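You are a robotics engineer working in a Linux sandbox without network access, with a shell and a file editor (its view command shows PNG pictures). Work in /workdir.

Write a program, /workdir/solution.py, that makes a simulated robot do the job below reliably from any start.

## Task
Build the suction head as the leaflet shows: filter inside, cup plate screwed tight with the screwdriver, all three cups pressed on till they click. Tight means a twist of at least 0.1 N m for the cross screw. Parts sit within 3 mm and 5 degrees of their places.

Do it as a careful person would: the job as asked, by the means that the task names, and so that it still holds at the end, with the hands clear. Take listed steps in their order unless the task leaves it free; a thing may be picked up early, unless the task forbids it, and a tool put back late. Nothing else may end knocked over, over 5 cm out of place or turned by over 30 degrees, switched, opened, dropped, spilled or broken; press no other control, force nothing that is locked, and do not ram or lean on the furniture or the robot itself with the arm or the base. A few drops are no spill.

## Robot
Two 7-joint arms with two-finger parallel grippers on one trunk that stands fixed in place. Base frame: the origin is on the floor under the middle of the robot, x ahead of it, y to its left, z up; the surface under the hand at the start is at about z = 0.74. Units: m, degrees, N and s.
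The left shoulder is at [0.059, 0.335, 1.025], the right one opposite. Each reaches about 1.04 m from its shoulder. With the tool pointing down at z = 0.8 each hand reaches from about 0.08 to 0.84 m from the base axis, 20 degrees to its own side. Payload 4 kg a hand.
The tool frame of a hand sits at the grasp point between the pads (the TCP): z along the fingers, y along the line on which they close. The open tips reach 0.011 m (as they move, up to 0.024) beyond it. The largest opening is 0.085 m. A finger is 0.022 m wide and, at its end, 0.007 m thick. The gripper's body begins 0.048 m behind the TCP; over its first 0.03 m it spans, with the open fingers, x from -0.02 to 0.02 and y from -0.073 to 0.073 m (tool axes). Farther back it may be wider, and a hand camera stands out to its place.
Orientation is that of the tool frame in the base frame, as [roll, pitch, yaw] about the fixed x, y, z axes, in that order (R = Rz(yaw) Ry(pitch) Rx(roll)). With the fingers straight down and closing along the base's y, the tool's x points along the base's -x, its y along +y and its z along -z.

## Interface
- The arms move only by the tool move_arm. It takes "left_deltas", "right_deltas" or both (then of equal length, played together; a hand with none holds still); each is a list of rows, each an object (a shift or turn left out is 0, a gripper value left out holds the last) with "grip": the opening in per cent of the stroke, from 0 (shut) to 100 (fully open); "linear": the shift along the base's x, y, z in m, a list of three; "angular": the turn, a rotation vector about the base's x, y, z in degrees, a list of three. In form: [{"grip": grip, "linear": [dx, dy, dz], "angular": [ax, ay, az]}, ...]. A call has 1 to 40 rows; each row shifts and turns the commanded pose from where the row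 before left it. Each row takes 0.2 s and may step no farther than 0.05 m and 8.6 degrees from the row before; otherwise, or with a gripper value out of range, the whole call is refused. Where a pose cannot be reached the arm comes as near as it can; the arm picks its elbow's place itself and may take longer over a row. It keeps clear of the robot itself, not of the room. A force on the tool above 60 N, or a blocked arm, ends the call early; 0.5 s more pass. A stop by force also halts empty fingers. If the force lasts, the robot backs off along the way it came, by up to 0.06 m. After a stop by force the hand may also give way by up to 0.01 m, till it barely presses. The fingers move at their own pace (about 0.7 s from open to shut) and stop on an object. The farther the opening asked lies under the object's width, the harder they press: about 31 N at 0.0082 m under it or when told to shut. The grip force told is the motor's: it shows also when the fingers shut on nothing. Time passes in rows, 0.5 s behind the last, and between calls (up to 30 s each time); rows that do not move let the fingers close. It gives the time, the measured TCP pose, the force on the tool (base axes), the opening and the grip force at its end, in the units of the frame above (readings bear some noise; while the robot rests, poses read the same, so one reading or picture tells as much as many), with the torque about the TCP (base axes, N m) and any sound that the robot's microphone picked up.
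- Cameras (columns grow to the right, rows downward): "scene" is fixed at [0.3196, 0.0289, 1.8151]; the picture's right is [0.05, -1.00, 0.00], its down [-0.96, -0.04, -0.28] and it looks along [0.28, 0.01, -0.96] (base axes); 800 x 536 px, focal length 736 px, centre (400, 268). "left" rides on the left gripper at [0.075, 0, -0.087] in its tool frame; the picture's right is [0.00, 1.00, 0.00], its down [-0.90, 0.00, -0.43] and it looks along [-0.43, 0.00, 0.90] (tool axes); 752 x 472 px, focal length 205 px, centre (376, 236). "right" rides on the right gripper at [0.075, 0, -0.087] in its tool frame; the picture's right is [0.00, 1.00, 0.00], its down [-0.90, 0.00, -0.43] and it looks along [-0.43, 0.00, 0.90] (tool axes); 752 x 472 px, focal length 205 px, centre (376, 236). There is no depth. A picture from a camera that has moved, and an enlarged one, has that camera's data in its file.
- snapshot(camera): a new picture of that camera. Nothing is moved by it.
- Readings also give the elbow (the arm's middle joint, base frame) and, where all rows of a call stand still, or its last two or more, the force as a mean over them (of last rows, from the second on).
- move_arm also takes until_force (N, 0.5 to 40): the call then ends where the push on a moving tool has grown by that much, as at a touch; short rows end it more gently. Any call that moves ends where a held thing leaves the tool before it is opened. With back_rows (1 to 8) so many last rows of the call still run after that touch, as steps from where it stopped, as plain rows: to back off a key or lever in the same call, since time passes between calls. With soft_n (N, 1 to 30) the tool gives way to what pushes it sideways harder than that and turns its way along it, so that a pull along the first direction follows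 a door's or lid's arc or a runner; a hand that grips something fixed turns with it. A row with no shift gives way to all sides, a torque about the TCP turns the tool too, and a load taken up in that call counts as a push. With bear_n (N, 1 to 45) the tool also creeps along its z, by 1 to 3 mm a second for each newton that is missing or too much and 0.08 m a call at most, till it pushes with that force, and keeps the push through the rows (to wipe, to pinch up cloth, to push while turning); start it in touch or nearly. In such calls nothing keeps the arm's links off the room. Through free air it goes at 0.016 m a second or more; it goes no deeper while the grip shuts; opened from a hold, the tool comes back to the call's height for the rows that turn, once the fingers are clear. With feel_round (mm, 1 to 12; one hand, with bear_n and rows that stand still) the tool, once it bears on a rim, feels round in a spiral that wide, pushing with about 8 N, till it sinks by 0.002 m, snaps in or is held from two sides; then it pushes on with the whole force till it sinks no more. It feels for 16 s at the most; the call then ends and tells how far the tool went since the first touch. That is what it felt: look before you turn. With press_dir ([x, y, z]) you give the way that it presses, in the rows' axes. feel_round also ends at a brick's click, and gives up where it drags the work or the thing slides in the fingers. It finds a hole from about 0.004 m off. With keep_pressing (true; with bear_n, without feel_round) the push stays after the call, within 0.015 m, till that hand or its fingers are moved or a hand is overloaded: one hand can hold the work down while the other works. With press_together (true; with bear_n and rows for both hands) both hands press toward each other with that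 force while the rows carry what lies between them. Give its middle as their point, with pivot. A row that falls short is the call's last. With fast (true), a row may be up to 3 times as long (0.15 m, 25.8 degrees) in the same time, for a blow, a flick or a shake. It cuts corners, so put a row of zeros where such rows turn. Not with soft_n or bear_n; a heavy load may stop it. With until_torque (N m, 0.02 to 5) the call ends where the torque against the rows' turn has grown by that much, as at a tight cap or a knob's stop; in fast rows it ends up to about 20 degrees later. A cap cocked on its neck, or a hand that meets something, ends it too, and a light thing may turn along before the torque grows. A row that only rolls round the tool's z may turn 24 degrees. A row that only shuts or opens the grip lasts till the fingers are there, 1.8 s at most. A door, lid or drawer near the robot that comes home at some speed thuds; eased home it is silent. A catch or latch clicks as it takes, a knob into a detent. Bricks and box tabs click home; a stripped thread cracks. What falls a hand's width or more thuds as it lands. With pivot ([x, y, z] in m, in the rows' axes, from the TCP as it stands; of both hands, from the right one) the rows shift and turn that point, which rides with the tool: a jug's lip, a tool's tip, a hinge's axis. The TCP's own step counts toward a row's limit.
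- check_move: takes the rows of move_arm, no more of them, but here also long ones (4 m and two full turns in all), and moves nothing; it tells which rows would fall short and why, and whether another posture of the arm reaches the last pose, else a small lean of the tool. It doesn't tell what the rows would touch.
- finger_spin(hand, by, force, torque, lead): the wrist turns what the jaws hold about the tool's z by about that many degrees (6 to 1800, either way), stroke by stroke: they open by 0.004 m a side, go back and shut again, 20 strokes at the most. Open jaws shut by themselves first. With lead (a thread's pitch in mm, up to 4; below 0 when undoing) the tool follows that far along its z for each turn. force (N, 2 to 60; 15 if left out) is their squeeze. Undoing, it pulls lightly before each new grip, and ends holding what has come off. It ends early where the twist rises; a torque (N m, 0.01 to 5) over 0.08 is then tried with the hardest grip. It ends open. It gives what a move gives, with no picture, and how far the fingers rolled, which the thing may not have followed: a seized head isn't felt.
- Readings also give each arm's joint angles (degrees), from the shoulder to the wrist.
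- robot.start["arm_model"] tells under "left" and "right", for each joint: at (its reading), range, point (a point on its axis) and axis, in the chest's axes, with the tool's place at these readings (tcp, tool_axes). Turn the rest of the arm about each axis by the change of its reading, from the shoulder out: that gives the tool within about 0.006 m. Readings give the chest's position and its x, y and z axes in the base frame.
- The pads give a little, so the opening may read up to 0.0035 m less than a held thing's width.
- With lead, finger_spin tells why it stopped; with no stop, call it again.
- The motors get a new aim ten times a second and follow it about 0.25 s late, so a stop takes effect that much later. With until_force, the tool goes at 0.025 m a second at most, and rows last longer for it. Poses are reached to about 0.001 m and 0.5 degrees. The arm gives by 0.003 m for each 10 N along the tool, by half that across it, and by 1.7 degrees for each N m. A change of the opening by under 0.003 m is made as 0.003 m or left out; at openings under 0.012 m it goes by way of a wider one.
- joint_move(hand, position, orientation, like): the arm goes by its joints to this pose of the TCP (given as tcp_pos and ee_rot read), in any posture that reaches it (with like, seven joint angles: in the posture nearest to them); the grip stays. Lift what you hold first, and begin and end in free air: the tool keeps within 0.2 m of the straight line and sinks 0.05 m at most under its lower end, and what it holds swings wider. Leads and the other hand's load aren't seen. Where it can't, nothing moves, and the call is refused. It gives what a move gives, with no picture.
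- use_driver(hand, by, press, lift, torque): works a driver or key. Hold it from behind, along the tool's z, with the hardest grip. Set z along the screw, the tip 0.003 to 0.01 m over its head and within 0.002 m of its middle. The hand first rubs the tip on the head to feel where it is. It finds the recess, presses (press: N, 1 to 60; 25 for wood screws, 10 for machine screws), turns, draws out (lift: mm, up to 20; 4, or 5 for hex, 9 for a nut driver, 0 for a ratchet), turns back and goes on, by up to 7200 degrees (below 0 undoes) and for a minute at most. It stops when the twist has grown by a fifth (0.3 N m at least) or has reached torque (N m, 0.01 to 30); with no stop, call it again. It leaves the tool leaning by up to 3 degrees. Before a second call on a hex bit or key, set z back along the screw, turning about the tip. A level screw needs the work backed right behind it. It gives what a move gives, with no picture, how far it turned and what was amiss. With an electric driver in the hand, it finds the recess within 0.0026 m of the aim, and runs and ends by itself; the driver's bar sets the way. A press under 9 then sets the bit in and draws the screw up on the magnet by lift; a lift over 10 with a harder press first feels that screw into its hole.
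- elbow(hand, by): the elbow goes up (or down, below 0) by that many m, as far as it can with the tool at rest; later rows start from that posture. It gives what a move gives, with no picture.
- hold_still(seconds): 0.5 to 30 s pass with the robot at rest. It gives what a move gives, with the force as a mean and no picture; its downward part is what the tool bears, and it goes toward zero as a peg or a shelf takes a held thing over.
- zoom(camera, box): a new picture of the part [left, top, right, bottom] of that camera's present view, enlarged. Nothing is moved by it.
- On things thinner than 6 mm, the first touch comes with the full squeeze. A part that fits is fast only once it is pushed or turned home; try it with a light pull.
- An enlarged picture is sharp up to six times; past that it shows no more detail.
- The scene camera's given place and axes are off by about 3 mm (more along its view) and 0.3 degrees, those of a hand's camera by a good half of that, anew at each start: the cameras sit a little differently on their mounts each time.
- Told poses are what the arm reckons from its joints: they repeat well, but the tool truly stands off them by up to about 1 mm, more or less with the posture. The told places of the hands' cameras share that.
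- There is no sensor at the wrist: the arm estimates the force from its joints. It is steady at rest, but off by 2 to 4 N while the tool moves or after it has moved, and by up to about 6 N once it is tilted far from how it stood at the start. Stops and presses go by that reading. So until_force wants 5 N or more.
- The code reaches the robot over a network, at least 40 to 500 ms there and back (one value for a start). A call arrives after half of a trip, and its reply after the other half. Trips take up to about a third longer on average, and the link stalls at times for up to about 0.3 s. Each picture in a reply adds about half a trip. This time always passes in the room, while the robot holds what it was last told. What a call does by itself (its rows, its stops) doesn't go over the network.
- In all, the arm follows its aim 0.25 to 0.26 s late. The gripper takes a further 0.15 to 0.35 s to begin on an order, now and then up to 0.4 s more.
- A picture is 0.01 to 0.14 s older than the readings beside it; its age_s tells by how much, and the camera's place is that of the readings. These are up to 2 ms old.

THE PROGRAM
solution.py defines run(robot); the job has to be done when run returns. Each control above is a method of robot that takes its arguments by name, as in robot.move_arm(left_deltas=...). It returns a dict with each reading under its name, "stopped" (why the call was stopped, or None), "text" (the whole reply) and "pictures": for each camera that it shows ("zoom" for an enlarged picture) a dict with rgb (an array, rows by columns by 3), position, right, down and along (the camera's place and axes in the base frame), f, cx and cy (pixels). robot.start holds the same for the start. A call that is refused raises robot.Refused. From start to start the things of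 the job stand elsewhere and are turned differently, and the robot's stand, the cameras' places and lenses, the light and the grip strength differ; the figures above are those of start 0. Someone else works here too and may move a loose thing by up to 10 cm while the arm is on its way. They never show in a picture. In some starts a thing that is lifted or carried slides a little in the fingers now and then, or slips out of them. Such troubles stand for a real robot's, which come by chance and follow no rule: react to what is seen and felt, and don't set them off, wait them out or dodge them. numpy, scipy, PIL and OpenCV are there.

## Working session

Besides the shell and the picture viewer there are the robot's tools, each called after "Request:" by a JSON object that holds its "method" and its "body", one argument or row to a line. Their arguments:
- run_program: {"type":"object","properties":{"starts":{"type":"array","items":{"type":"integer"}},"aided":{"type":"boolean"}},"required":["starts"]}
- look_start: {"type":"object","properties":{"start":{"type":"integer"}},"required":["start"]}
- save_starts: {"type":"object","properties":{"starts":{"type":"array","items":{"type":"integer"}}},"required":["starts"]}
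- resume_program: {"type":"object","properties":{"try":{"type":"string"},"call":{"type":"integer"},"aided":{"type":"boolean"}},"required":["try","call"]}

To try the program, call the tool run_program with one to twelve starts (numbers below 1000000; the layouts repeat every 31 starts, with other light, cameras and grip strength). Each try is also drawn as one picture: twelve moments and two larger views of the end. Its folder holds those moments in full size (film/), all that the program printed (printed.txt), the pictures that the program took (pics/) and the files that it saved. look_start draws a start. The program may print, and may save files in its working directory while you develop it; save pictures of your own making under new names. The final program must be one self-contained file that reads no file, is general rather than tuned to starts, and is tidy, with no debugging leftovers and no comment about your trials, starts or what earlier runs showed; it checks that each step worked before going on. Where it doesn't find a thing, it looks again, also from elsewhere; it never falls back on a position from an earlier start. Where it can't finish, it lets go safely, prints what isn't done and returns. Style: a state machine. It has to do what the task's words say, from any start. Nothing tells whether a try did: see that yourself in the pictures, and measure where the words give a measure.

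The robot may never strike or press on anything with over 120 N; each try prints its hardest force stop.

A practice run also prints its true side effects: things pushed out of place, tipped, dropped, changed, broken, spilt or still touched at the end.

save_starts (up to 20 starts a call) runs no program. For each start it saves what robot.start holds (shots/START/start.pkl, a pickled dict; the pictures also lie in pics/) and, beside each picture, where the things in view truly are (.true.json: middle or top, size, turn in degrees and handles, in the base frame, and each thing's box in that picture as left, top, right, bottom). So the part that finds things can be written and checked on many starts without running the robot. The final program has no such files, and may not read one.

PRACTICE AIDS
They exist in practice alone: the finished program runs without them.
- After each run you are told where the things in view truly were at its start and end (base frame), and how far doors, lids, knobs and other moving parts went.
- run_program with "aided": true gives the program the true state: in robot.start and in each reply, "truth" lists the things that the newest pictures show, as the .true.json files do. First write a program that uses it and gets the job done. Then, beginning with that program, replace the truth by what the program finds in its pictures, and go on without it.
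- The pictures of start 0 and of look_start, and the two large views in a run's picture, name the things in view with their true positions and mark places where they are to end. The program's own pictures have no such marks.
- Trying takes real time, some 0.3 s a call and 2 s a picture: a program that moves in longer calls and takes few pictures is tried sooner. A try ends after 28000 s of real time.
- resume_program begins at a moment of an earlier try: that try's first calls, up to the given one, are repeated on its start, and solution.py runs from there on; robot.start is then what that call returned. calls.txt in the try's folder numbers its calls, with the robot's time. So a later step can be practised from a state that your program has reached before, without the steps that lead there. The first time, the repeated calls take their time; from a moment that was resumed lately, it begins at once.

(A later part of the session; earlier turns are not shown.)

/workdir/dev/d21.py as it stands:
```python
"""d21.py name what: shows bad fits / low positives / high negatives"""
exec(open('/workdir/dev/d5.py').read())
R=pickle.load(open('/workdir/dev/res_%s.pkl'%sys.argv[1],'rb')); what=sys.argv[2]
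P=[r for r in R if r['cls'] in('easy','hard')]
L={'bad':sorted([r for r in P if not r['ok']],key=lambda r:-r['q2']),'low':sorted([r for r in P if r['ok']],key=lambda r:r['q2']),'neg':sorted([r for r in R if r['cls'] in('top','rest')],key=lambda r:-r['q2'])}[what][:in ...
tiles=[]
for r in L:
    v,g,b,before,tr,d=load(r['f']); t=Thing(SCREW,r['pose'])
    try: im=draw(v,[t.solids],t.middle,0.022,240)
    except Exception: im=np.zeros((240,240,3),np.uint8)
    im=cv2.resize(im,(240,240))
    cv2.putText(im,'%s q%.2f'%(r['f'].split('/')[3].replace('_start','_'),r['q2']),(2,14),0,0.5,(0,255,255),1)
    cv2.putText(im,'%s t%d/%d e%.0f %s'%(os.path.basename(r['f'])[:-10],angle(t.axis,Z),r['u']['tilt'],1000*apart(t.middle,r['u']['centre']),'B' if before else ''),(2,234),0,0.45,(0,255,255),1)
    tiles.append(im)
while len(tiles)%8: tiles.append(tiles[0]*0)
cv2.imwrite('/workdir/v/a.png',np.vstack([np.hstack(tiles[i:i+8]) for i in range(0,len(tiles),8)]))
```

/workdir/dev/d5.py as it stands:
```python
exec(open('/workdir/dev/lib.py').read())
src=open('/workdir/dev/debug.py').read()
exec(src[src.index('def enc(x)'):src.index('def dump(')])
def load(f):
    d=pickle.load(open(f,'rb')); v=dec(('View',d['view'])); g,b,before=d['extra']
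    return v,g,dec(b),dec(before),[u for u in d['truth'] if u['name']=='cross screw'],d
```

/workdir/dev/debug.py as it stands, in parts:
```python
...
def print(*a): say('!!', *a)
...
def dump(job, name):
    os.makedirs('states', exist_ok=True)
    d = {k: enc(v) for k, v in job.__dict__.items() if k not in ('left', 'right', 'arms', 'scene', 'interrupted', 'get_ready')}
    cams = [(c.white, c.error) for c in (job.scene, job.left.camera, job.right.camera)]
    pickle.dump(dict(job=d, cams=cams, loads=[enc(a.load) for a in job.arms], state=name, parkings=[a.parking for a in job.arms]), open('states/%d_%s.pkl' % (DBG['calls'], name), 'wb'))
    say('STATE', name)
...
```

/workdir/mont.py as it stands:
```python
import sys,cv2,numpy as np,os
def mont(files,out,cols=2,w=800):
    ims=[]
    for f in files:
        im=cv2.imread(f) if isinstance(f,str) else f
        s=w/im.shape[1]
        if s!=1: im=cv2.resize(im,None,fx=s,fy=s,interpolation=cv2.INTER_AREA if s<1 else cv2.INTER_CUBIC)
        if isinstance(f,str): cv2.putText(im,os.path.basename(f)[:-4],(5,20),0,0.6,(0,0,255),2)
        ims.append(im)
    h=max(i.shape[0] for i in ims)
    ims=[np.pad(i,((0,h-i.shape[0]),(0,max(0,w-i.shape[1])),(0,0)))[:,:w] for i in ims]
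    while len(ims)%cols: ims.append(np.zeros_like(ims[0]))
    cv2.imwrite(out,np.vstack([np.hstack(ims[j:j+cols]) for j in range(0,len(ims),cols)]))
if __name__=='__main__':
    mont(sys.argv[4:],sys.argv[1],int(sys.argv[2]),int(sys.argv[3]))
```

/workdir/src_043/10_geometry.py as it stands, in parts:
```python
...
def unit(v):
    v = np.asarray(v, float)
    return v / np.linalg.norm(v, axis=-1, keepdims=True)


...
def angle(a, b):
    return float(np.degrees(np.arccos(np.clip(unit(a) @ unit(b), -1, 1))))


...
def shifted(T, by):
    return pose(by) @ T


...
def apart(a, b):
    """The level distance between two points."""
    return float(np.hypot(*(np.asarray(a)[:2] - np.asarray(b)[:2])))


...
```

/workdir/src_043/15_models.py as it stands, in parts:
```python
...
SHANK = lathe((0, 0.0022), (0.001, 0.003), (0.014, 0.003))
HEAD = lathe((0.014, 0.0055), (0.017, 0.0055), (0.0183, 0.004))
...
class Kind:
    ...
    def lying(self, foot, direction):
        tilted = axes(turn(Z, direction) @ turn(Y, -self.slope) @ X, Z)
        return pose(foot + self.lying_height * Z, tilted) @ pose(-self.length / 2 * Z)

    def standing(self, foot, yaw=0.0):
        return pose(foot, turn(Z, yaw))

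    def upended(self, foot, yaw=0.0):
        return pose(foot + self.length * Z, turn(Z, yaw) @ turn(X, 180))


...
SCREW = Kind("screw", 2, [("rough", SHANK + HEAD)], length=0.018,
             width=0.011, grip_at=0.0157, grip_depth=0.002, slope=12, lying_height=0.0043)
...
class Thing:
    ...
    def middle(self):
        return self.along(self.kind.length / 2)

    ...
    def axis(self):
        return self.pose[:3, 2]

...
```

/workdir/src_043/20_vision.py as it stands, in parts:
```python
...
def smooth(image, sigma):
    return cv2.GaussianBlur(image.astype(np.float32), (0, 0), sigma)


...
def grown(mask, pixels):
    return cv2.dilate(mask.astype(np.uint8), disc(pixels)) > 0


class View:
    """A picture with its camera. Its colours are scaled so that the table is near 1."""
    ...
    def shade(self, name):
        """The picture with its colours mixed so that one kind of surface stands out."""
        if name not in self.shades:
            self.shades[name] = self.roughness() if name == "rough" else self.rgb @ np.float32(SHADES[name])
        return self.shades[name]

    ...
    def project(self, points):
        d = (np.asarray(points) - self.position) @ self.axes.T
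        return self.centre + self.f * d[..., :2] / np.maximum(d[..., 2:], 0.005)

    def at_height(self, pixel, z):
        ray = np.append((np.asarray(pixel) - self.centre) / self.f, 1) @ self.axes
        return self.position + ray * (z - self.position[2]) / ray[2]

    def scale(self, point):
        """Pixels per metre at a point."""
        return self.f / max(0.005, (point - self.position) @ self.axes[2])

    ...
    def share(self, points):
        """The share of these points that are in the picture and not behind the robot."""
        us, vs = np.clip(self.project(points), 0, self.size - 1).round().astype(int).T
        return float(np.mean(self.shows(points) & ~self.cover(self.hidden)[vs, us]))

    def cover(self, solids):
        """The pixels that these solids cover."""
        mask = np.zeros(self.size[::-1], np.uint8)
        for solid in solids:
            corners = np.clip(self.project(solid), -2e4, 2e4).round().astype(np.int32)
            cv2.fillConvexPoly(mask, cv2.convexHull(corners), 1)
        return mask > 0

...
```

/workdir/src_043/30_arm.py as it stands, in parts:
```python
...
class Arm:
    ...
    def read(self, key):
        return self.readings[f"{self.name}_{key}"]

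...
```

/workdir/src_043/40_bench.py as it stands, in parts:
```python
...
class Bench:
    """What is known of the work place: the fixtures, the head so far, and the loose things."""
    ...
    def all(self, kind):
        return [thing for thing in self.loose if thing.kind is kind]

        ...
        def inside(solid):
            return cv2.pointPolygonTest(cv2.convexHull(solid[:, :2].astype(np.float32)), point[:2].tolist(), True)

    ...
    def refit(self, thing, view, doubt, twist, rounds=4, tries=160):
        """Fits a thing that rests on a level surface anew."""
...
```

View /workdir/v/a.png

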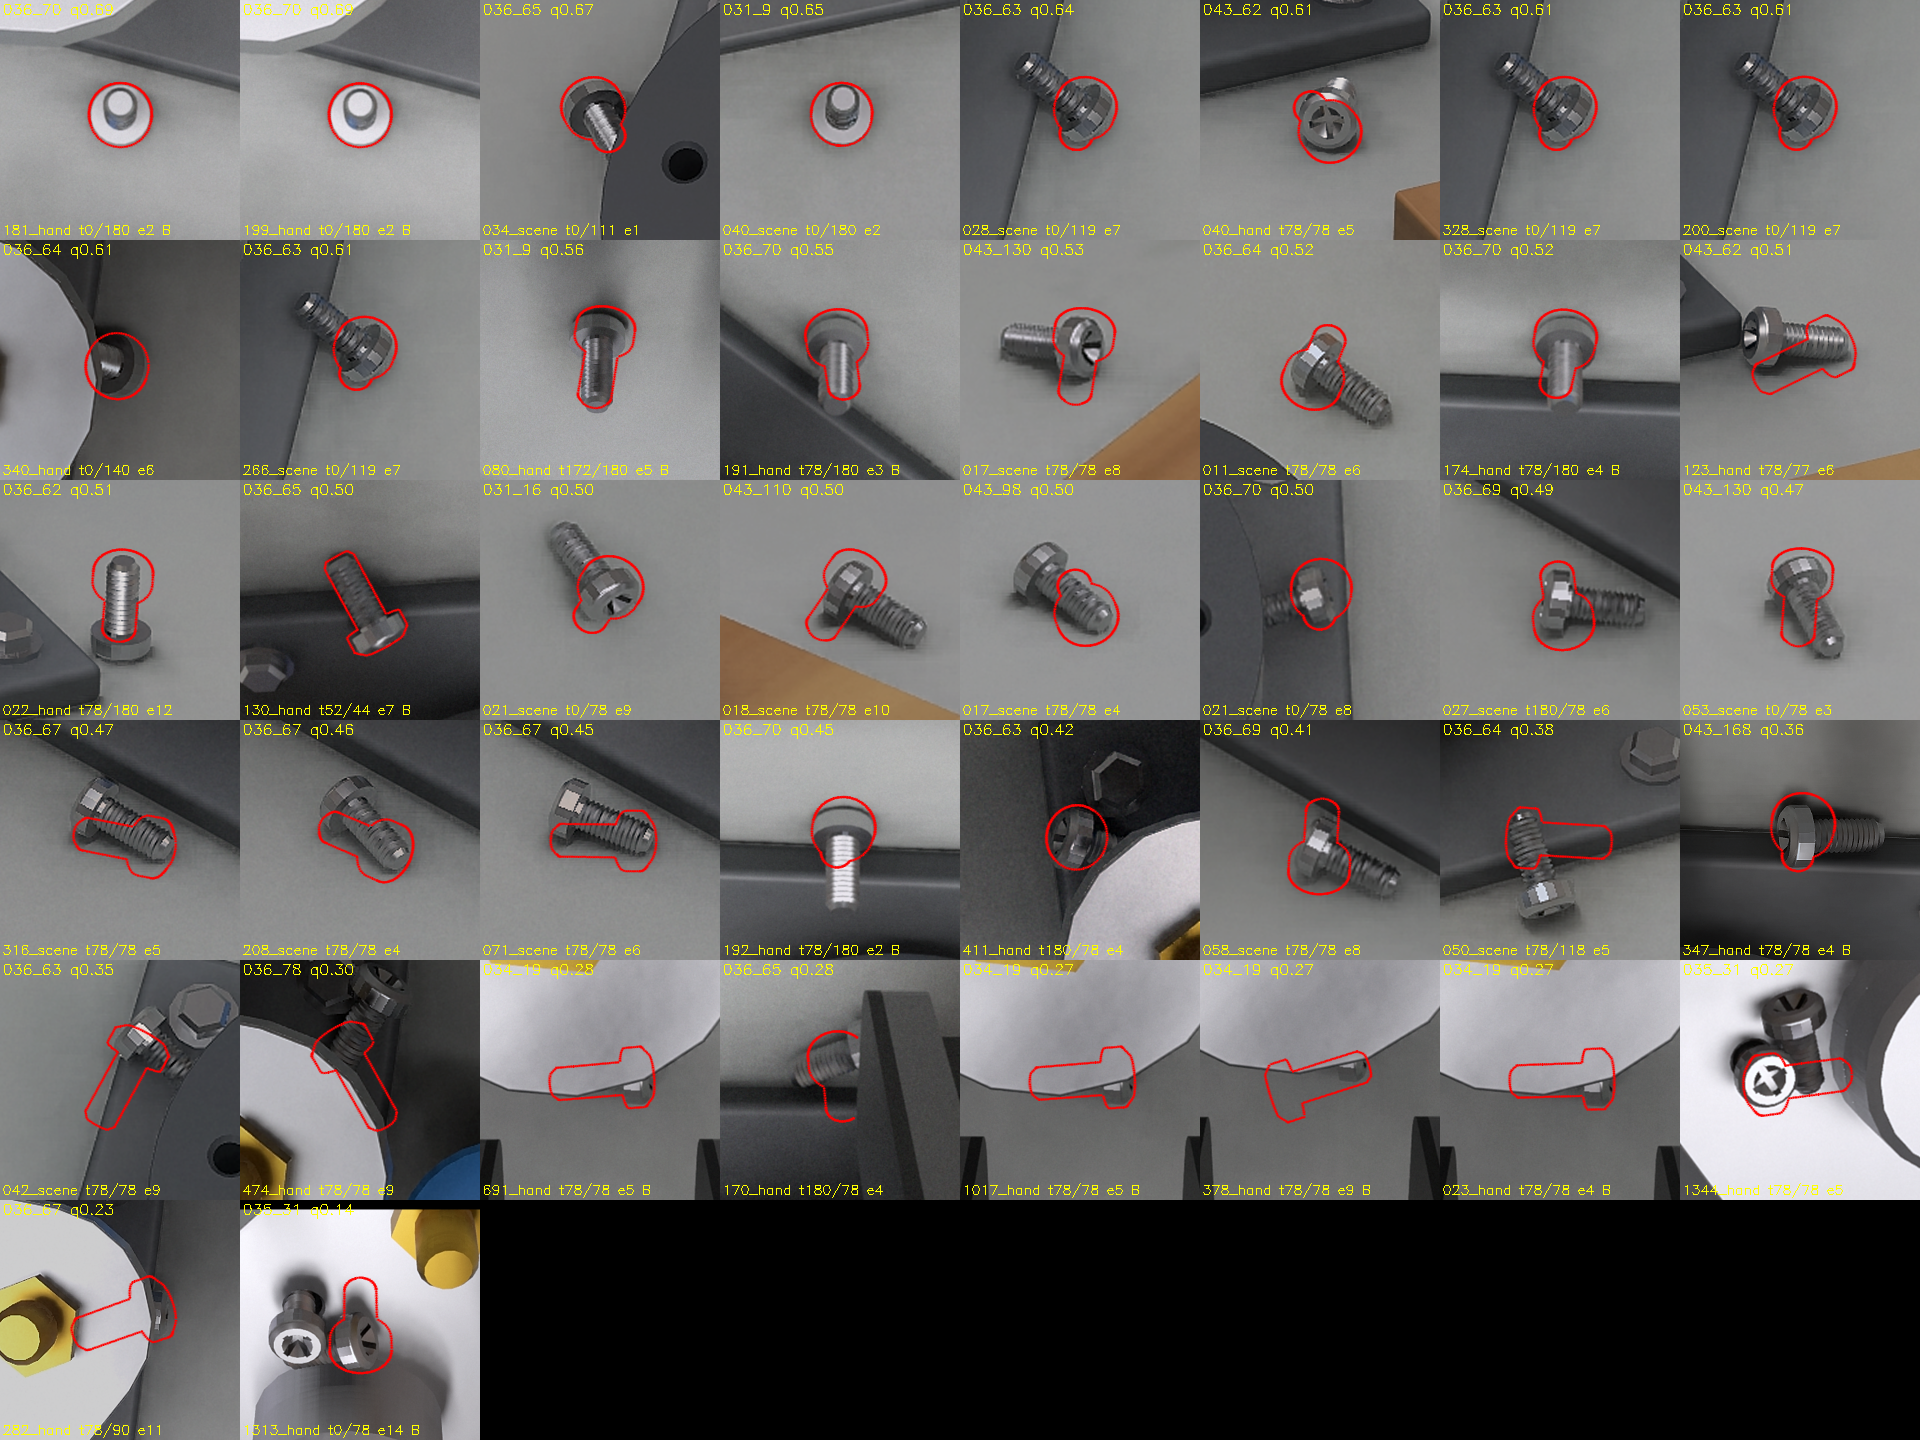

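```bash
cd /workdir; cat > dev/d22.py <<'EOF'
"""pixel set for tuning the texture"""
exec(open('/workdir/dev/d5.py').read())
R=pickle.load(open('/workdir/dev/res_base.pkl','rb')); out=[]
for r in R:
    pos=r['cls'] in('easy','hard')
    if pos and not r['ok'] or r['cls']=='rest': continue
    v,g,b,before,tr,d=load(r['f']); t=Thing(SCREW,r['pose']); sc=v.scale(t.middle)
    c=v.project(t.middle).round().astype(int); h=int(0.024*sc)
    sl=np.s_[max(0,c[1]-h):c[1]+h,max(0,c[0]-h):c[0]+h]
    m=v.cover(t.solids)[sl]
    if m.sum()<50: continue
    out.append(dict(pos=pos,cls=r['cls'],rgb=v.rgb[sl].astype(np.float16),m=m,sc=sc,f=r['f'],hid=v.cover(v.hidden)[sl],fpx=v.f))
pickle.dump(out,open('/workdir/dev/pix.pkl','wb')); print(len(out))
EOF
python3 dev/d22.py
cat > dev/d23.py <<'EOF'
exec(open('/workdir/dev/lib.py').read())
cv2.setNumThreads(1)
S=pickle.load(open('/workdir/dev/pix.pkl','rb'))
for s in S:
    s['g']=s.pop('rgb').astype(np.float32).mean(2); sc=s['sc']
    s['ring']=grown(s['m'],0.006*sc)&~grown(s['m'],0.0015*sc)
def tex(g,sc,s0,c,hp,w,k,m,sat,wpx):
    g=np.log(smooth(g,s0)+c)*(0.6+c)
    g=g-smooth(g,hp)
    gy,gx=np.gradient(g); s=max(wpx,w*sc/1000)
    a,b,cc=smooth(gx*gx,s),smooth(gx*gy,s),smooth(gy*gy,s)
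    mean,d=(a+cc)/2,np.hypot((a-cc)/2,b)
    lo=np.sqrt(np.maximum(mean-d,0))-k*np.sqrt(mean+d)
    lo=np.maximum(lo-m*np.median(lo),0)
    return lo/(lo+sat)
def ev(p):
    P,N,B=[],[],[]
    for s in S:
        T=tex(s['g'],s['sc'],**p)
        v=T[s['m']].mean()-T[s['ring']].mean()
        (P if s['pos'] else N).append(v)
    P,N=np.array(P),np.array(N)
    return float(np.mean(1/(1+np.exp(-(P[:,None]-N[None]-0.1)/0.04)))),np.percentile(P,[2,10,50]).round(2),np.percentile(N,[50,90,98]).round(2)
p=dict(s0=0.8,c=0.25,hp=2.5,w=0.6,k=0.1,m=1.3,sat=0.002,wpx=2.0)
opts=dict(s0=[0.5,0.8,1.1,1.5],c=[0.08,0.25,0.6,2],hp=[1.5,2.5,4,8],w=[0.3,0.45,0.6,0.8,1.0],k=[0,0.1,0.2,0.3],m=[1,1.3,1.7,2.2,3],sat=[0.0005,0.001,0.002,0.004],wpx=[1.5,2,3])
from multiprocessing import Pool
with Pool(2) as pool:
  for rnd in range(2):
    for key,vals in opts.items():
        res=pool.map(ev,[dict(p,**{key:v}) for v in vals]); i=int(np.argmax([r[0] for r in res])); p[key]=vals[i]
        print(key,[round(r[0],3) for r in res],vals[i],res[i][1:],flush=True)
print(p)
EOF
OMP_NUM_THREADS=1 OPENBLAS_NUM_THREADS=1 python3 dev/d23.py
```

```text
267
s0 [0.974, 0.985, 0.986, 0.986] 1.1 (array([0.42, 0.53, 0.69]), array([0.1 , 0.29, 0.35]))
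c [0.984, 0.986, 0.988, 0.989] 2 (array([0.42, 0.51, 0.69]), array([0.11, 0.25, 0.34]))
hp [0.987, 0.989, 0.989, 0.988] 2.5 (array([0.42, 0.51, 0.69]), array([0.11, 0.25, 0.34]))
w [0.989, 0.991, 0.989, 0.986, 0.98] 0.45 (array([0.4 , 0.45, 0.66]), array([0.11, 0.2 , 0.26]))
k [0.978, 0.991, 0.988, 0.965] 0.1 (array([0.4 , 0.45, 0.66]), array([0.11, 0.2 , 0.26]))
m [0.99, 0.991, 0.989, 0.981, 0.962] 1.3 (array([0.4 , 0.45, 0.66]), array([0.11, 0.2 , 0.26]))
sat [0.991, 0.992, 0.991, 0.987] 0.001 (array([0.45, 0.54, 0.73]), array([0.13, 0.25, 0.32]))
wpx [0.991, 0.992, 0.991] 2 (array([0.45, 0.54, 0.73]), array([0.13, 0.25, 0.32]))
s0 [0.979, 0.991, 0.992, 0.991] 1.1 (array([0.45, 0.54, 0.73]), array([0.13, 0.25, 0.32]))
c [0.985, 0.988, 0.99, 0.992] 2 (array([0.45, 0.54, 0.73]), array([0.13, 0.25, 0.32]))
hp [0.99, 0.992, 0.991, 0.99] 2.5 (array([0.45, 0.54, 0.73]), array([0.13, 0.25, 0.32]))
w [0.992, 0.992, 0.989, 0.985, 0.976] 0.3 (array([0.42, 0.49, 0.69]), array([0.13, 0.23, 0.3 ]))
k [0.975, 0.992, 0.988, 0.961] 0.1 (array([0.42, 0.49, 0.69]), array([0.13, 0.23, 0.3 ]))
m [0.99, 0.992, 0.989, 0.981, 0.961] 1.3 (array([0.42, 0.49, 0.69]), array([0.13, 0.23, 0.3 ]))
sat [0.992, 0.992, 0.989, 0.98] 0.0005 (array([0.46, 0.54, 0.73]), array([0.13, 0.26, 0.35]))
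wpx [0.992, 0.992, 0.989] 2 (array([0.46, 0.54, 0.73]), array([0.13, 0.26, 0.35]))
{'s0': 1.1, 'c': 2, 'hp': 2.5, 'w': 0.3, 'k': 0.1, 'm': 1.3, 'sat': 0.0005, 'wpx': 2}
```

```bash
cd /workdir; cat > dev/v1.py <<'EOF'
P=dict(tau=0.45,we=0.5,looks=("rough","grey"),keep=4,sat=0.0006,d=0.001,tw=6)
if len(sys.argv)>3: P.update(eval(sys.argv[3]))
def roughness(self):
    grey = self.shade("grey")
    gy, gx = np.gradient(smooth(grey, 1.1) - smooth(grey, 2.7))
    xx, xy, yy = (smooth(a, 2) for a in (gx * gx, gx * gy, gy * gy))
    mean, spread = (xx + yy) / 2, np.hypot((xx - yy) / 2, xy)
    detail = np.sqrt(np.maximum(mean - spread, 0)) - 0.1 * np.sqrt(mean + spread)
    detail = np.maximum(detail - 1.3 * np.median(detail), 0)
    return detail / (detail + P['sat'])
View.roughness=roughness
SCREW.looks=[(n,SHANK+HEAD) for n in P['looks']]
Bench.looks=lambda self,thing: thing.kind.looks
def evidence(view):
    return ((view.shade("rough")-P['tau'])*~view.cover(view.hidden)).astype(np.float32)
def slid(view,ev,screw,reach):
    scale=view.scale(screw.middle); mask=view.cover(screw.solids)
    if not mask.any(): return 0,screw
    u,v,w,h=cv2.boundingRect(mask.astype(np.uint8)); r=int(reach*scale)
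    area=cv2.copyMakeBorder(ev,r,r,r,r,cv2.BORDER_CONSTANT)[v:v+h+2*r,u:u+w+2*r]
    sums=cv2.matchTemplate(area,mask[v:v+h,u:u+w].astype(np.float32),cv2.TM_CCORR)
    _,best,_,at=cv2.minMaxLoc(sums)
    there=view.at_height(view.project(screw.middle)+at-r,screw.middle[2])
    return best/scale**2/6e-5,Thing(SCREW,shifted(screw.pose,there-screw.middle))
def contrast(screw,view):
    image,scale=view.shade("rough"),view.scale(screw.middle); inside=view.cover(screw.solids)
    around=grown(inside,0.006*scale)&~grown(inside,0.0015*scale)
    if not inside.any(): return 0.
    return float(image[inside].mean()-image[around].mean())
def recognise(self,kind,view,guesses,doubt,before=None):
    ev=evidence(view); poses=[before.pose] if before else []
    for foot,_ in guesses:
        poses+=[kind.standing(foot),kind.upended(foot)]+[kind.lying(foot,a) for a in range(0,360,15)]
    bonus=lambda t:0.06 if before and abs(before.axis[2]-t.axis[2])<0.5 else 0
    rough=sorted((slid(view,ev,Thing(kind,T),0.008) for T in poses),key=lambda r:-r[0]-bonus(r[1]))
    kept=[]
    for _,t in rough:
        if len(kept)<P['keep'] and all(angle(t.axis,k.axis)>25 or abs(t.floor-k.floor)>0.002 for k in kept): kept.append(t)
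    fine=[self.refit(t,view,P['d'],P['tw'],3,100) for t in kept]
    best=max(fine,key=lambda t:P['we']*t.quality+(1-P['we'])*slid(view,ev,t,0)[0]+bonus(t))
    best.quality=(best.quality+contrast(best,view))/2
    return best if view.share(np.vstack(best.solids)) > 0.6 else Thing(kind, best.pose, 0.0)
Bench.recognise=recognise
EOF
export OMP_NUM_THREADS=1 OPENBLAS_NUM_THREADS=1; python3 dev/d20.py dev/v1.py v1; python3 dev/d21.py v1 bad 40
```

```text
v1 62s
easy fitted 69/70 q ok [0.32 0.44 0.47 0.52 0.57] q bad [0.56]
hard fitted 89/109 q ok [0.28 0.43 0.45 0.49 0.54] q bad [0.57 0.55 0.54 0.52 0.51 0.5  0.48 0.47 0.47 0.45]
top [0.18 0.24 0.28 0.31 0.38 0.48]
rest [0.13 0.2  0.26 0.29 0.39 0.47]
thr 0.27 [np.int64(69), np.int64(89)]; thr 0.35 [np.int64(68), np.int64(87)]; thr 0.46 [np.int64(64), np.int64(75)]; 
```

View /workdir/v/a.png

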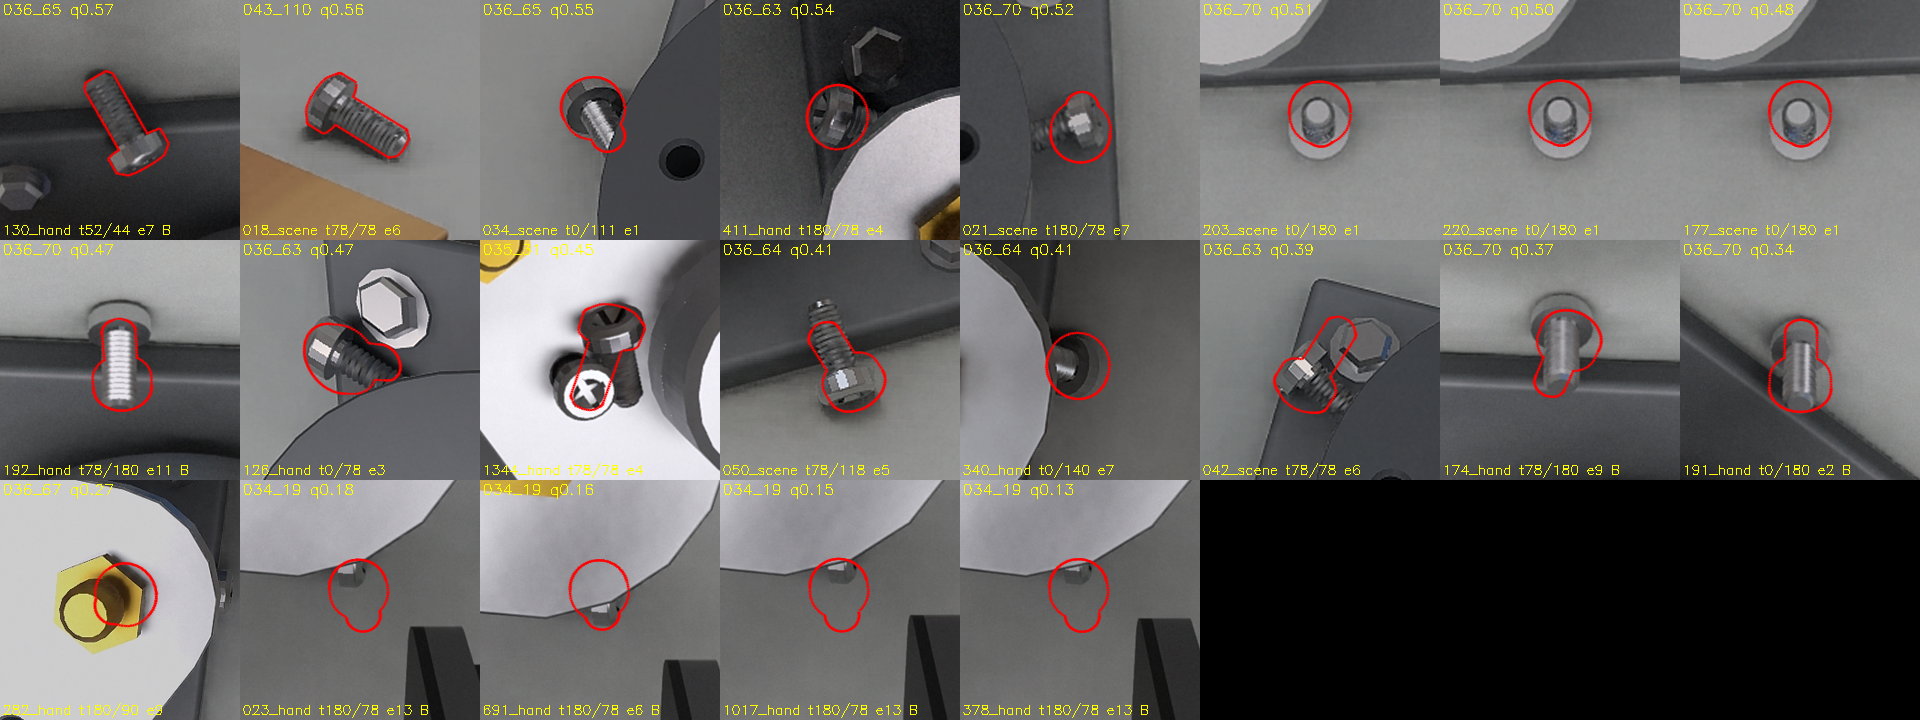

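```bash
cd /workdir; python3 dev/d21.py v1 neg 16; cp v/a.png v/b.png; python3 dev/d21.py v1 low 16; python3 -c "
import cv2,numpy as np
cv2.imwrite('/workdir/v/a.png',np.vstack([cv2.imread('/workdir/v/b.png'),cv2.imread('/workdir/v/a.png')]))"
```

```text
(no output)
```

View /workdir/v/a.png

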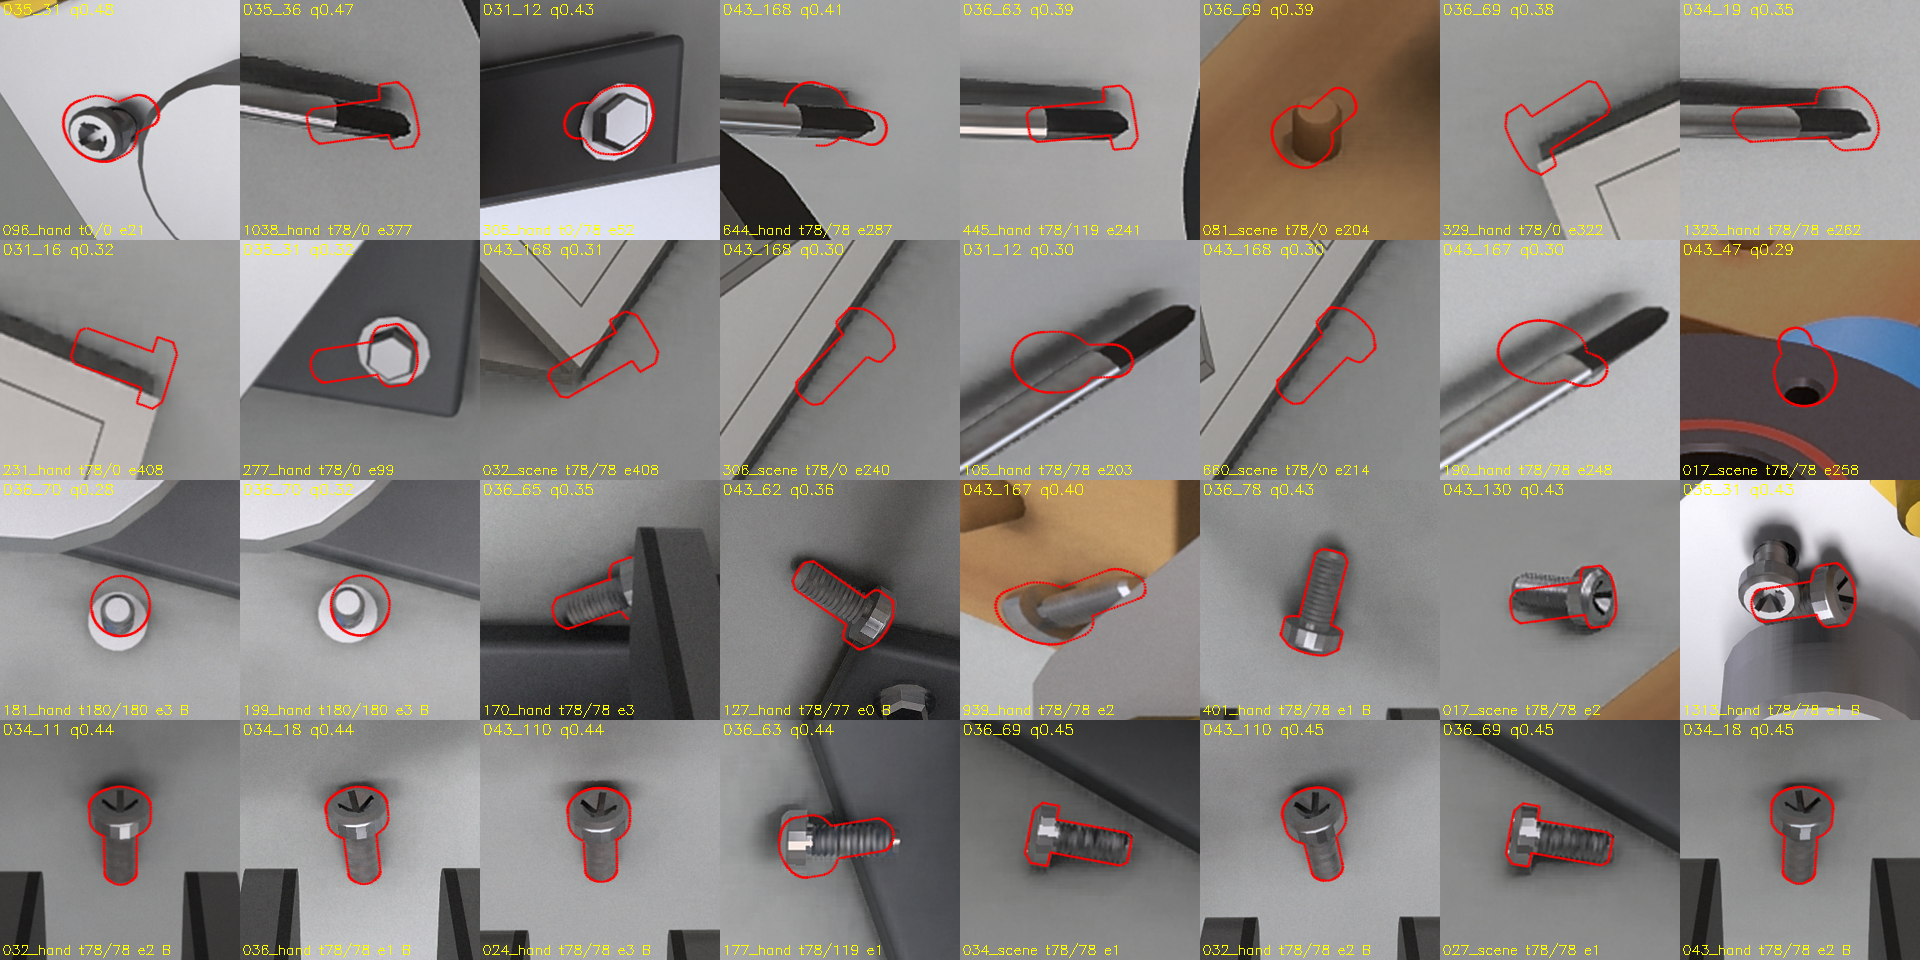

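```bash
cd /workdir; cat >> dev/d20.py <<'EOF'
E=[1000*apart(Thing(SCREW,r['pose']).middle,r['u']['centre']) for r in R if r['ok'] and r['cls'] in('easy','hard') and 'hand' in r['f']]; print('err',np.percentile(E,[50,75,90]).round(2), 'upended', [(int(r['ok']),round(r['q2'],2)) for r in R if r['cls'] in('easy','hard') and r['u']['tilt']>170])
EOF
sed -i "s/^print('thr.*//" dev/d20.py
export OMP_NUM_THREADS=1 OPENBLAS_NUM_THREADS=1
python3 dev/d20.py dev/v1.py v1a "dict(looks=('grey',))"; python3 dev/d20.py dev/v1.py v1b "dict(we=0.75,keep=6)";  python3 dev/d20.py dev/v1.py v1c "dict(tau=0.3,keep=6)"; python3 dev/d20.py dev/v1.py v1d "dict(tau=0.3,keep=6,we=0.75,looks=('grey',),d=0.0015)"
```

```text
v1a 37s
easy fitted 68/70 q ok [0.33 0.43 0.45 0.49 0.55] q bad [0.59 0.42]
hard fitted 93/109 q ok [0.   0.38 0.41 0.45 0.5 ] q bad [0.54 0.47 0.46 0.43 0.41 0.41 0.39 0.38 0.35 0.35]
top [0.17 0.22 0.27 0.3  0.36 0.44]
rest [0.12 0.19 0.23 0.27 0.4  0.46]
thr 0.26 [np.int64(68), np.int64(92)]; thr 0.33 [np.int64(66), np.int64(92)]; thr 0.44 [np.int64(62), np.int64(75)]; 
err [1.46 2.09 2.4 ] upended [(0, 0.38), (0, 0.41), (1, 0.6), (1, 0.55), (1, 0.47), (1, 0.5), (1, 0.52), (1, 0.55), (1, 0.54), (1, 0.65), (1, 0.51), (1, 0.49)]
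v1b 87s
easy fitted 68/70 q ok [0.32 0.45 0.48 0.53 0.57] q bad [0.56 0.51]
hard fitted 90/109 q ok [0.28 0.43 0.45 0.49 0.54] q bad [0.57 0.55 0.54 0.52 0.51 0.5  0.48 0.47 0.47 0.43]
top [0.19 0.24 0.29 0.31 0.38 0.48]
rest [0.13 0.21 0.26 0.29 0.39 0.47]
thr 0.28 [np.int64(68), np.int64(90)]; thr 0.35 [np.int64(67), np.int64(88)]; thr 0.46 [np.int64(64), np.int64(75)]; 
err [1.44 1.88 2.42] upended [(0, 0.34), (0, 0.37), (1, 0.54), (0, 0.51), (1, 0.28), (0, 0.47), (1, 0.49), (0, 0.48), (0, 0.5), (1, 0.61), (1, 0.47), (1, 0.32)]
v1c 90s
easy fitted 69/70 q ok [0.32 0.44 0.47 0.52 0.57] q bad [0.56]
hard fitted 90/109 q ok [0.28 0.43 0.45 0.49 0.54] q bad [0.57 0.55 0.52 0.51 0.51 0.5  0.48 0.47 0.47 0.45]
top [0.19 0.25 0.29 0.31 0.38 0.48]
rest [0.13 0.2  0.26 0.29 0.39 0.47]
thr 0.28 [np.int64(69), np.int64(89)]; thr 0.36 [np.int64(68), np.int64(88)]; thr 0.46 [np.int64(64), np.int64(75)]; 
err [1.44 1.97 2.5 ] upended [(0, 0.34), (0, 0.37), (1, 0.54), (0, 0.51), (1, 0.28), (0, 0.47), (1, 0.49), (0, 0.48), (0, 0.5), (1, 0.61), (1, 0.47), (1, 0.32)]
v1d 54s
easy fitted 69/70 q ok [0.31 0.38 0.41 0.46 0.54] q bad [0.59]
hard fitted 88/109 q ok [0.   0.38 0.39 0.45 0.5 ] q bad [0.54 0.44 0.43 0.43 0.43 0.41 0.4  0.4  0.39 0.39]
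top [0.18 0.24 0.28 0.31 0.35 0.44]
rest [0.14 0.18 0.26 0.31 0.39 0.46]
thr 0.27 [np.int64(69), np.int64(87)]; thr 0.36 [np.int64(67), np.int64(87)]; thr 0.44 [np.int64(56), np.int64(71)]; 
err [1.49 2.06 2.56] upended [(0, 0.38), (0, 0.41), (1, 0.6), (1, 0.55), (1, 0.48), (0, 0.44), (1, 0.52), (1, 0.55), (1, 0.54), (1, 0.65), (1, 0.43), (1, 0.49)]
```

```bash
cd /workdir; cat > dev/d24.py <<'EOF'
exec(open('/workdir/dev/d5.py').read())
for n in sys.argv[1:]:
    R=pickle.load(open('/workdir/dev/res_%s.pkl'%n,'rb')); E=[]
    for r in R:
        if r['ok'] and r['cls'] in('easy','hard') and 'hand' in r['f'] and r['u']['tilt']==78:
            d=pickle.load(open(r['f'],'rb')); t=Thing(SCREW,r['pose']); e=(t.middle-r['u']['centre'])*1000
            a=unit(t.axis*[1,1,0]); s=unit((t.middle-d['view']['position'])*[1,1,0]); sl=angle(t.middle-d['view']['position'],-Z)
            E.append([e@a,e@np.cross(Z,a),e@s,e@np.cross(Z,s),e[0],e[1],sl])
    E=np.array(E); print(n,len(E),'mean',E.mean(0).round(2),'sd',E.std(0).round(2))
EOF
python3 dev/d24.py base v1 v1a; python3 dev/d21.py v1a bad 16; cp v/a.png v/b.png; python3 dev/d21.py v1a low 16; python3 -c "
import cv2,numpy as np
cv2.imwrite('/workdir/v/a.png',np.vstack([cv2.imread('/workdir/v/b.png'),cv2.imread('/workdir/v/a.png')]))"
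```

```text
base 72 mean [-0.06  0.19  0.3   0.22  0.04 -0.06 28.68] sd [ 1.13  1.17  1.18  1.08  1.11  1.2  14.56]
v1 76 mean [-0.17  0.09  0.13  0.02  0.03 -0.08 29.42] sd [ 1.    1.19  1.07  1.13  0.99  1.21 15.24]
v1a 74 mean [-0.14  0.03 -0.05  0.21  0.11  0.06 30.07] sd [ 0.96  1.16  1.12  0.99  0.94  1.18 14.84]
```

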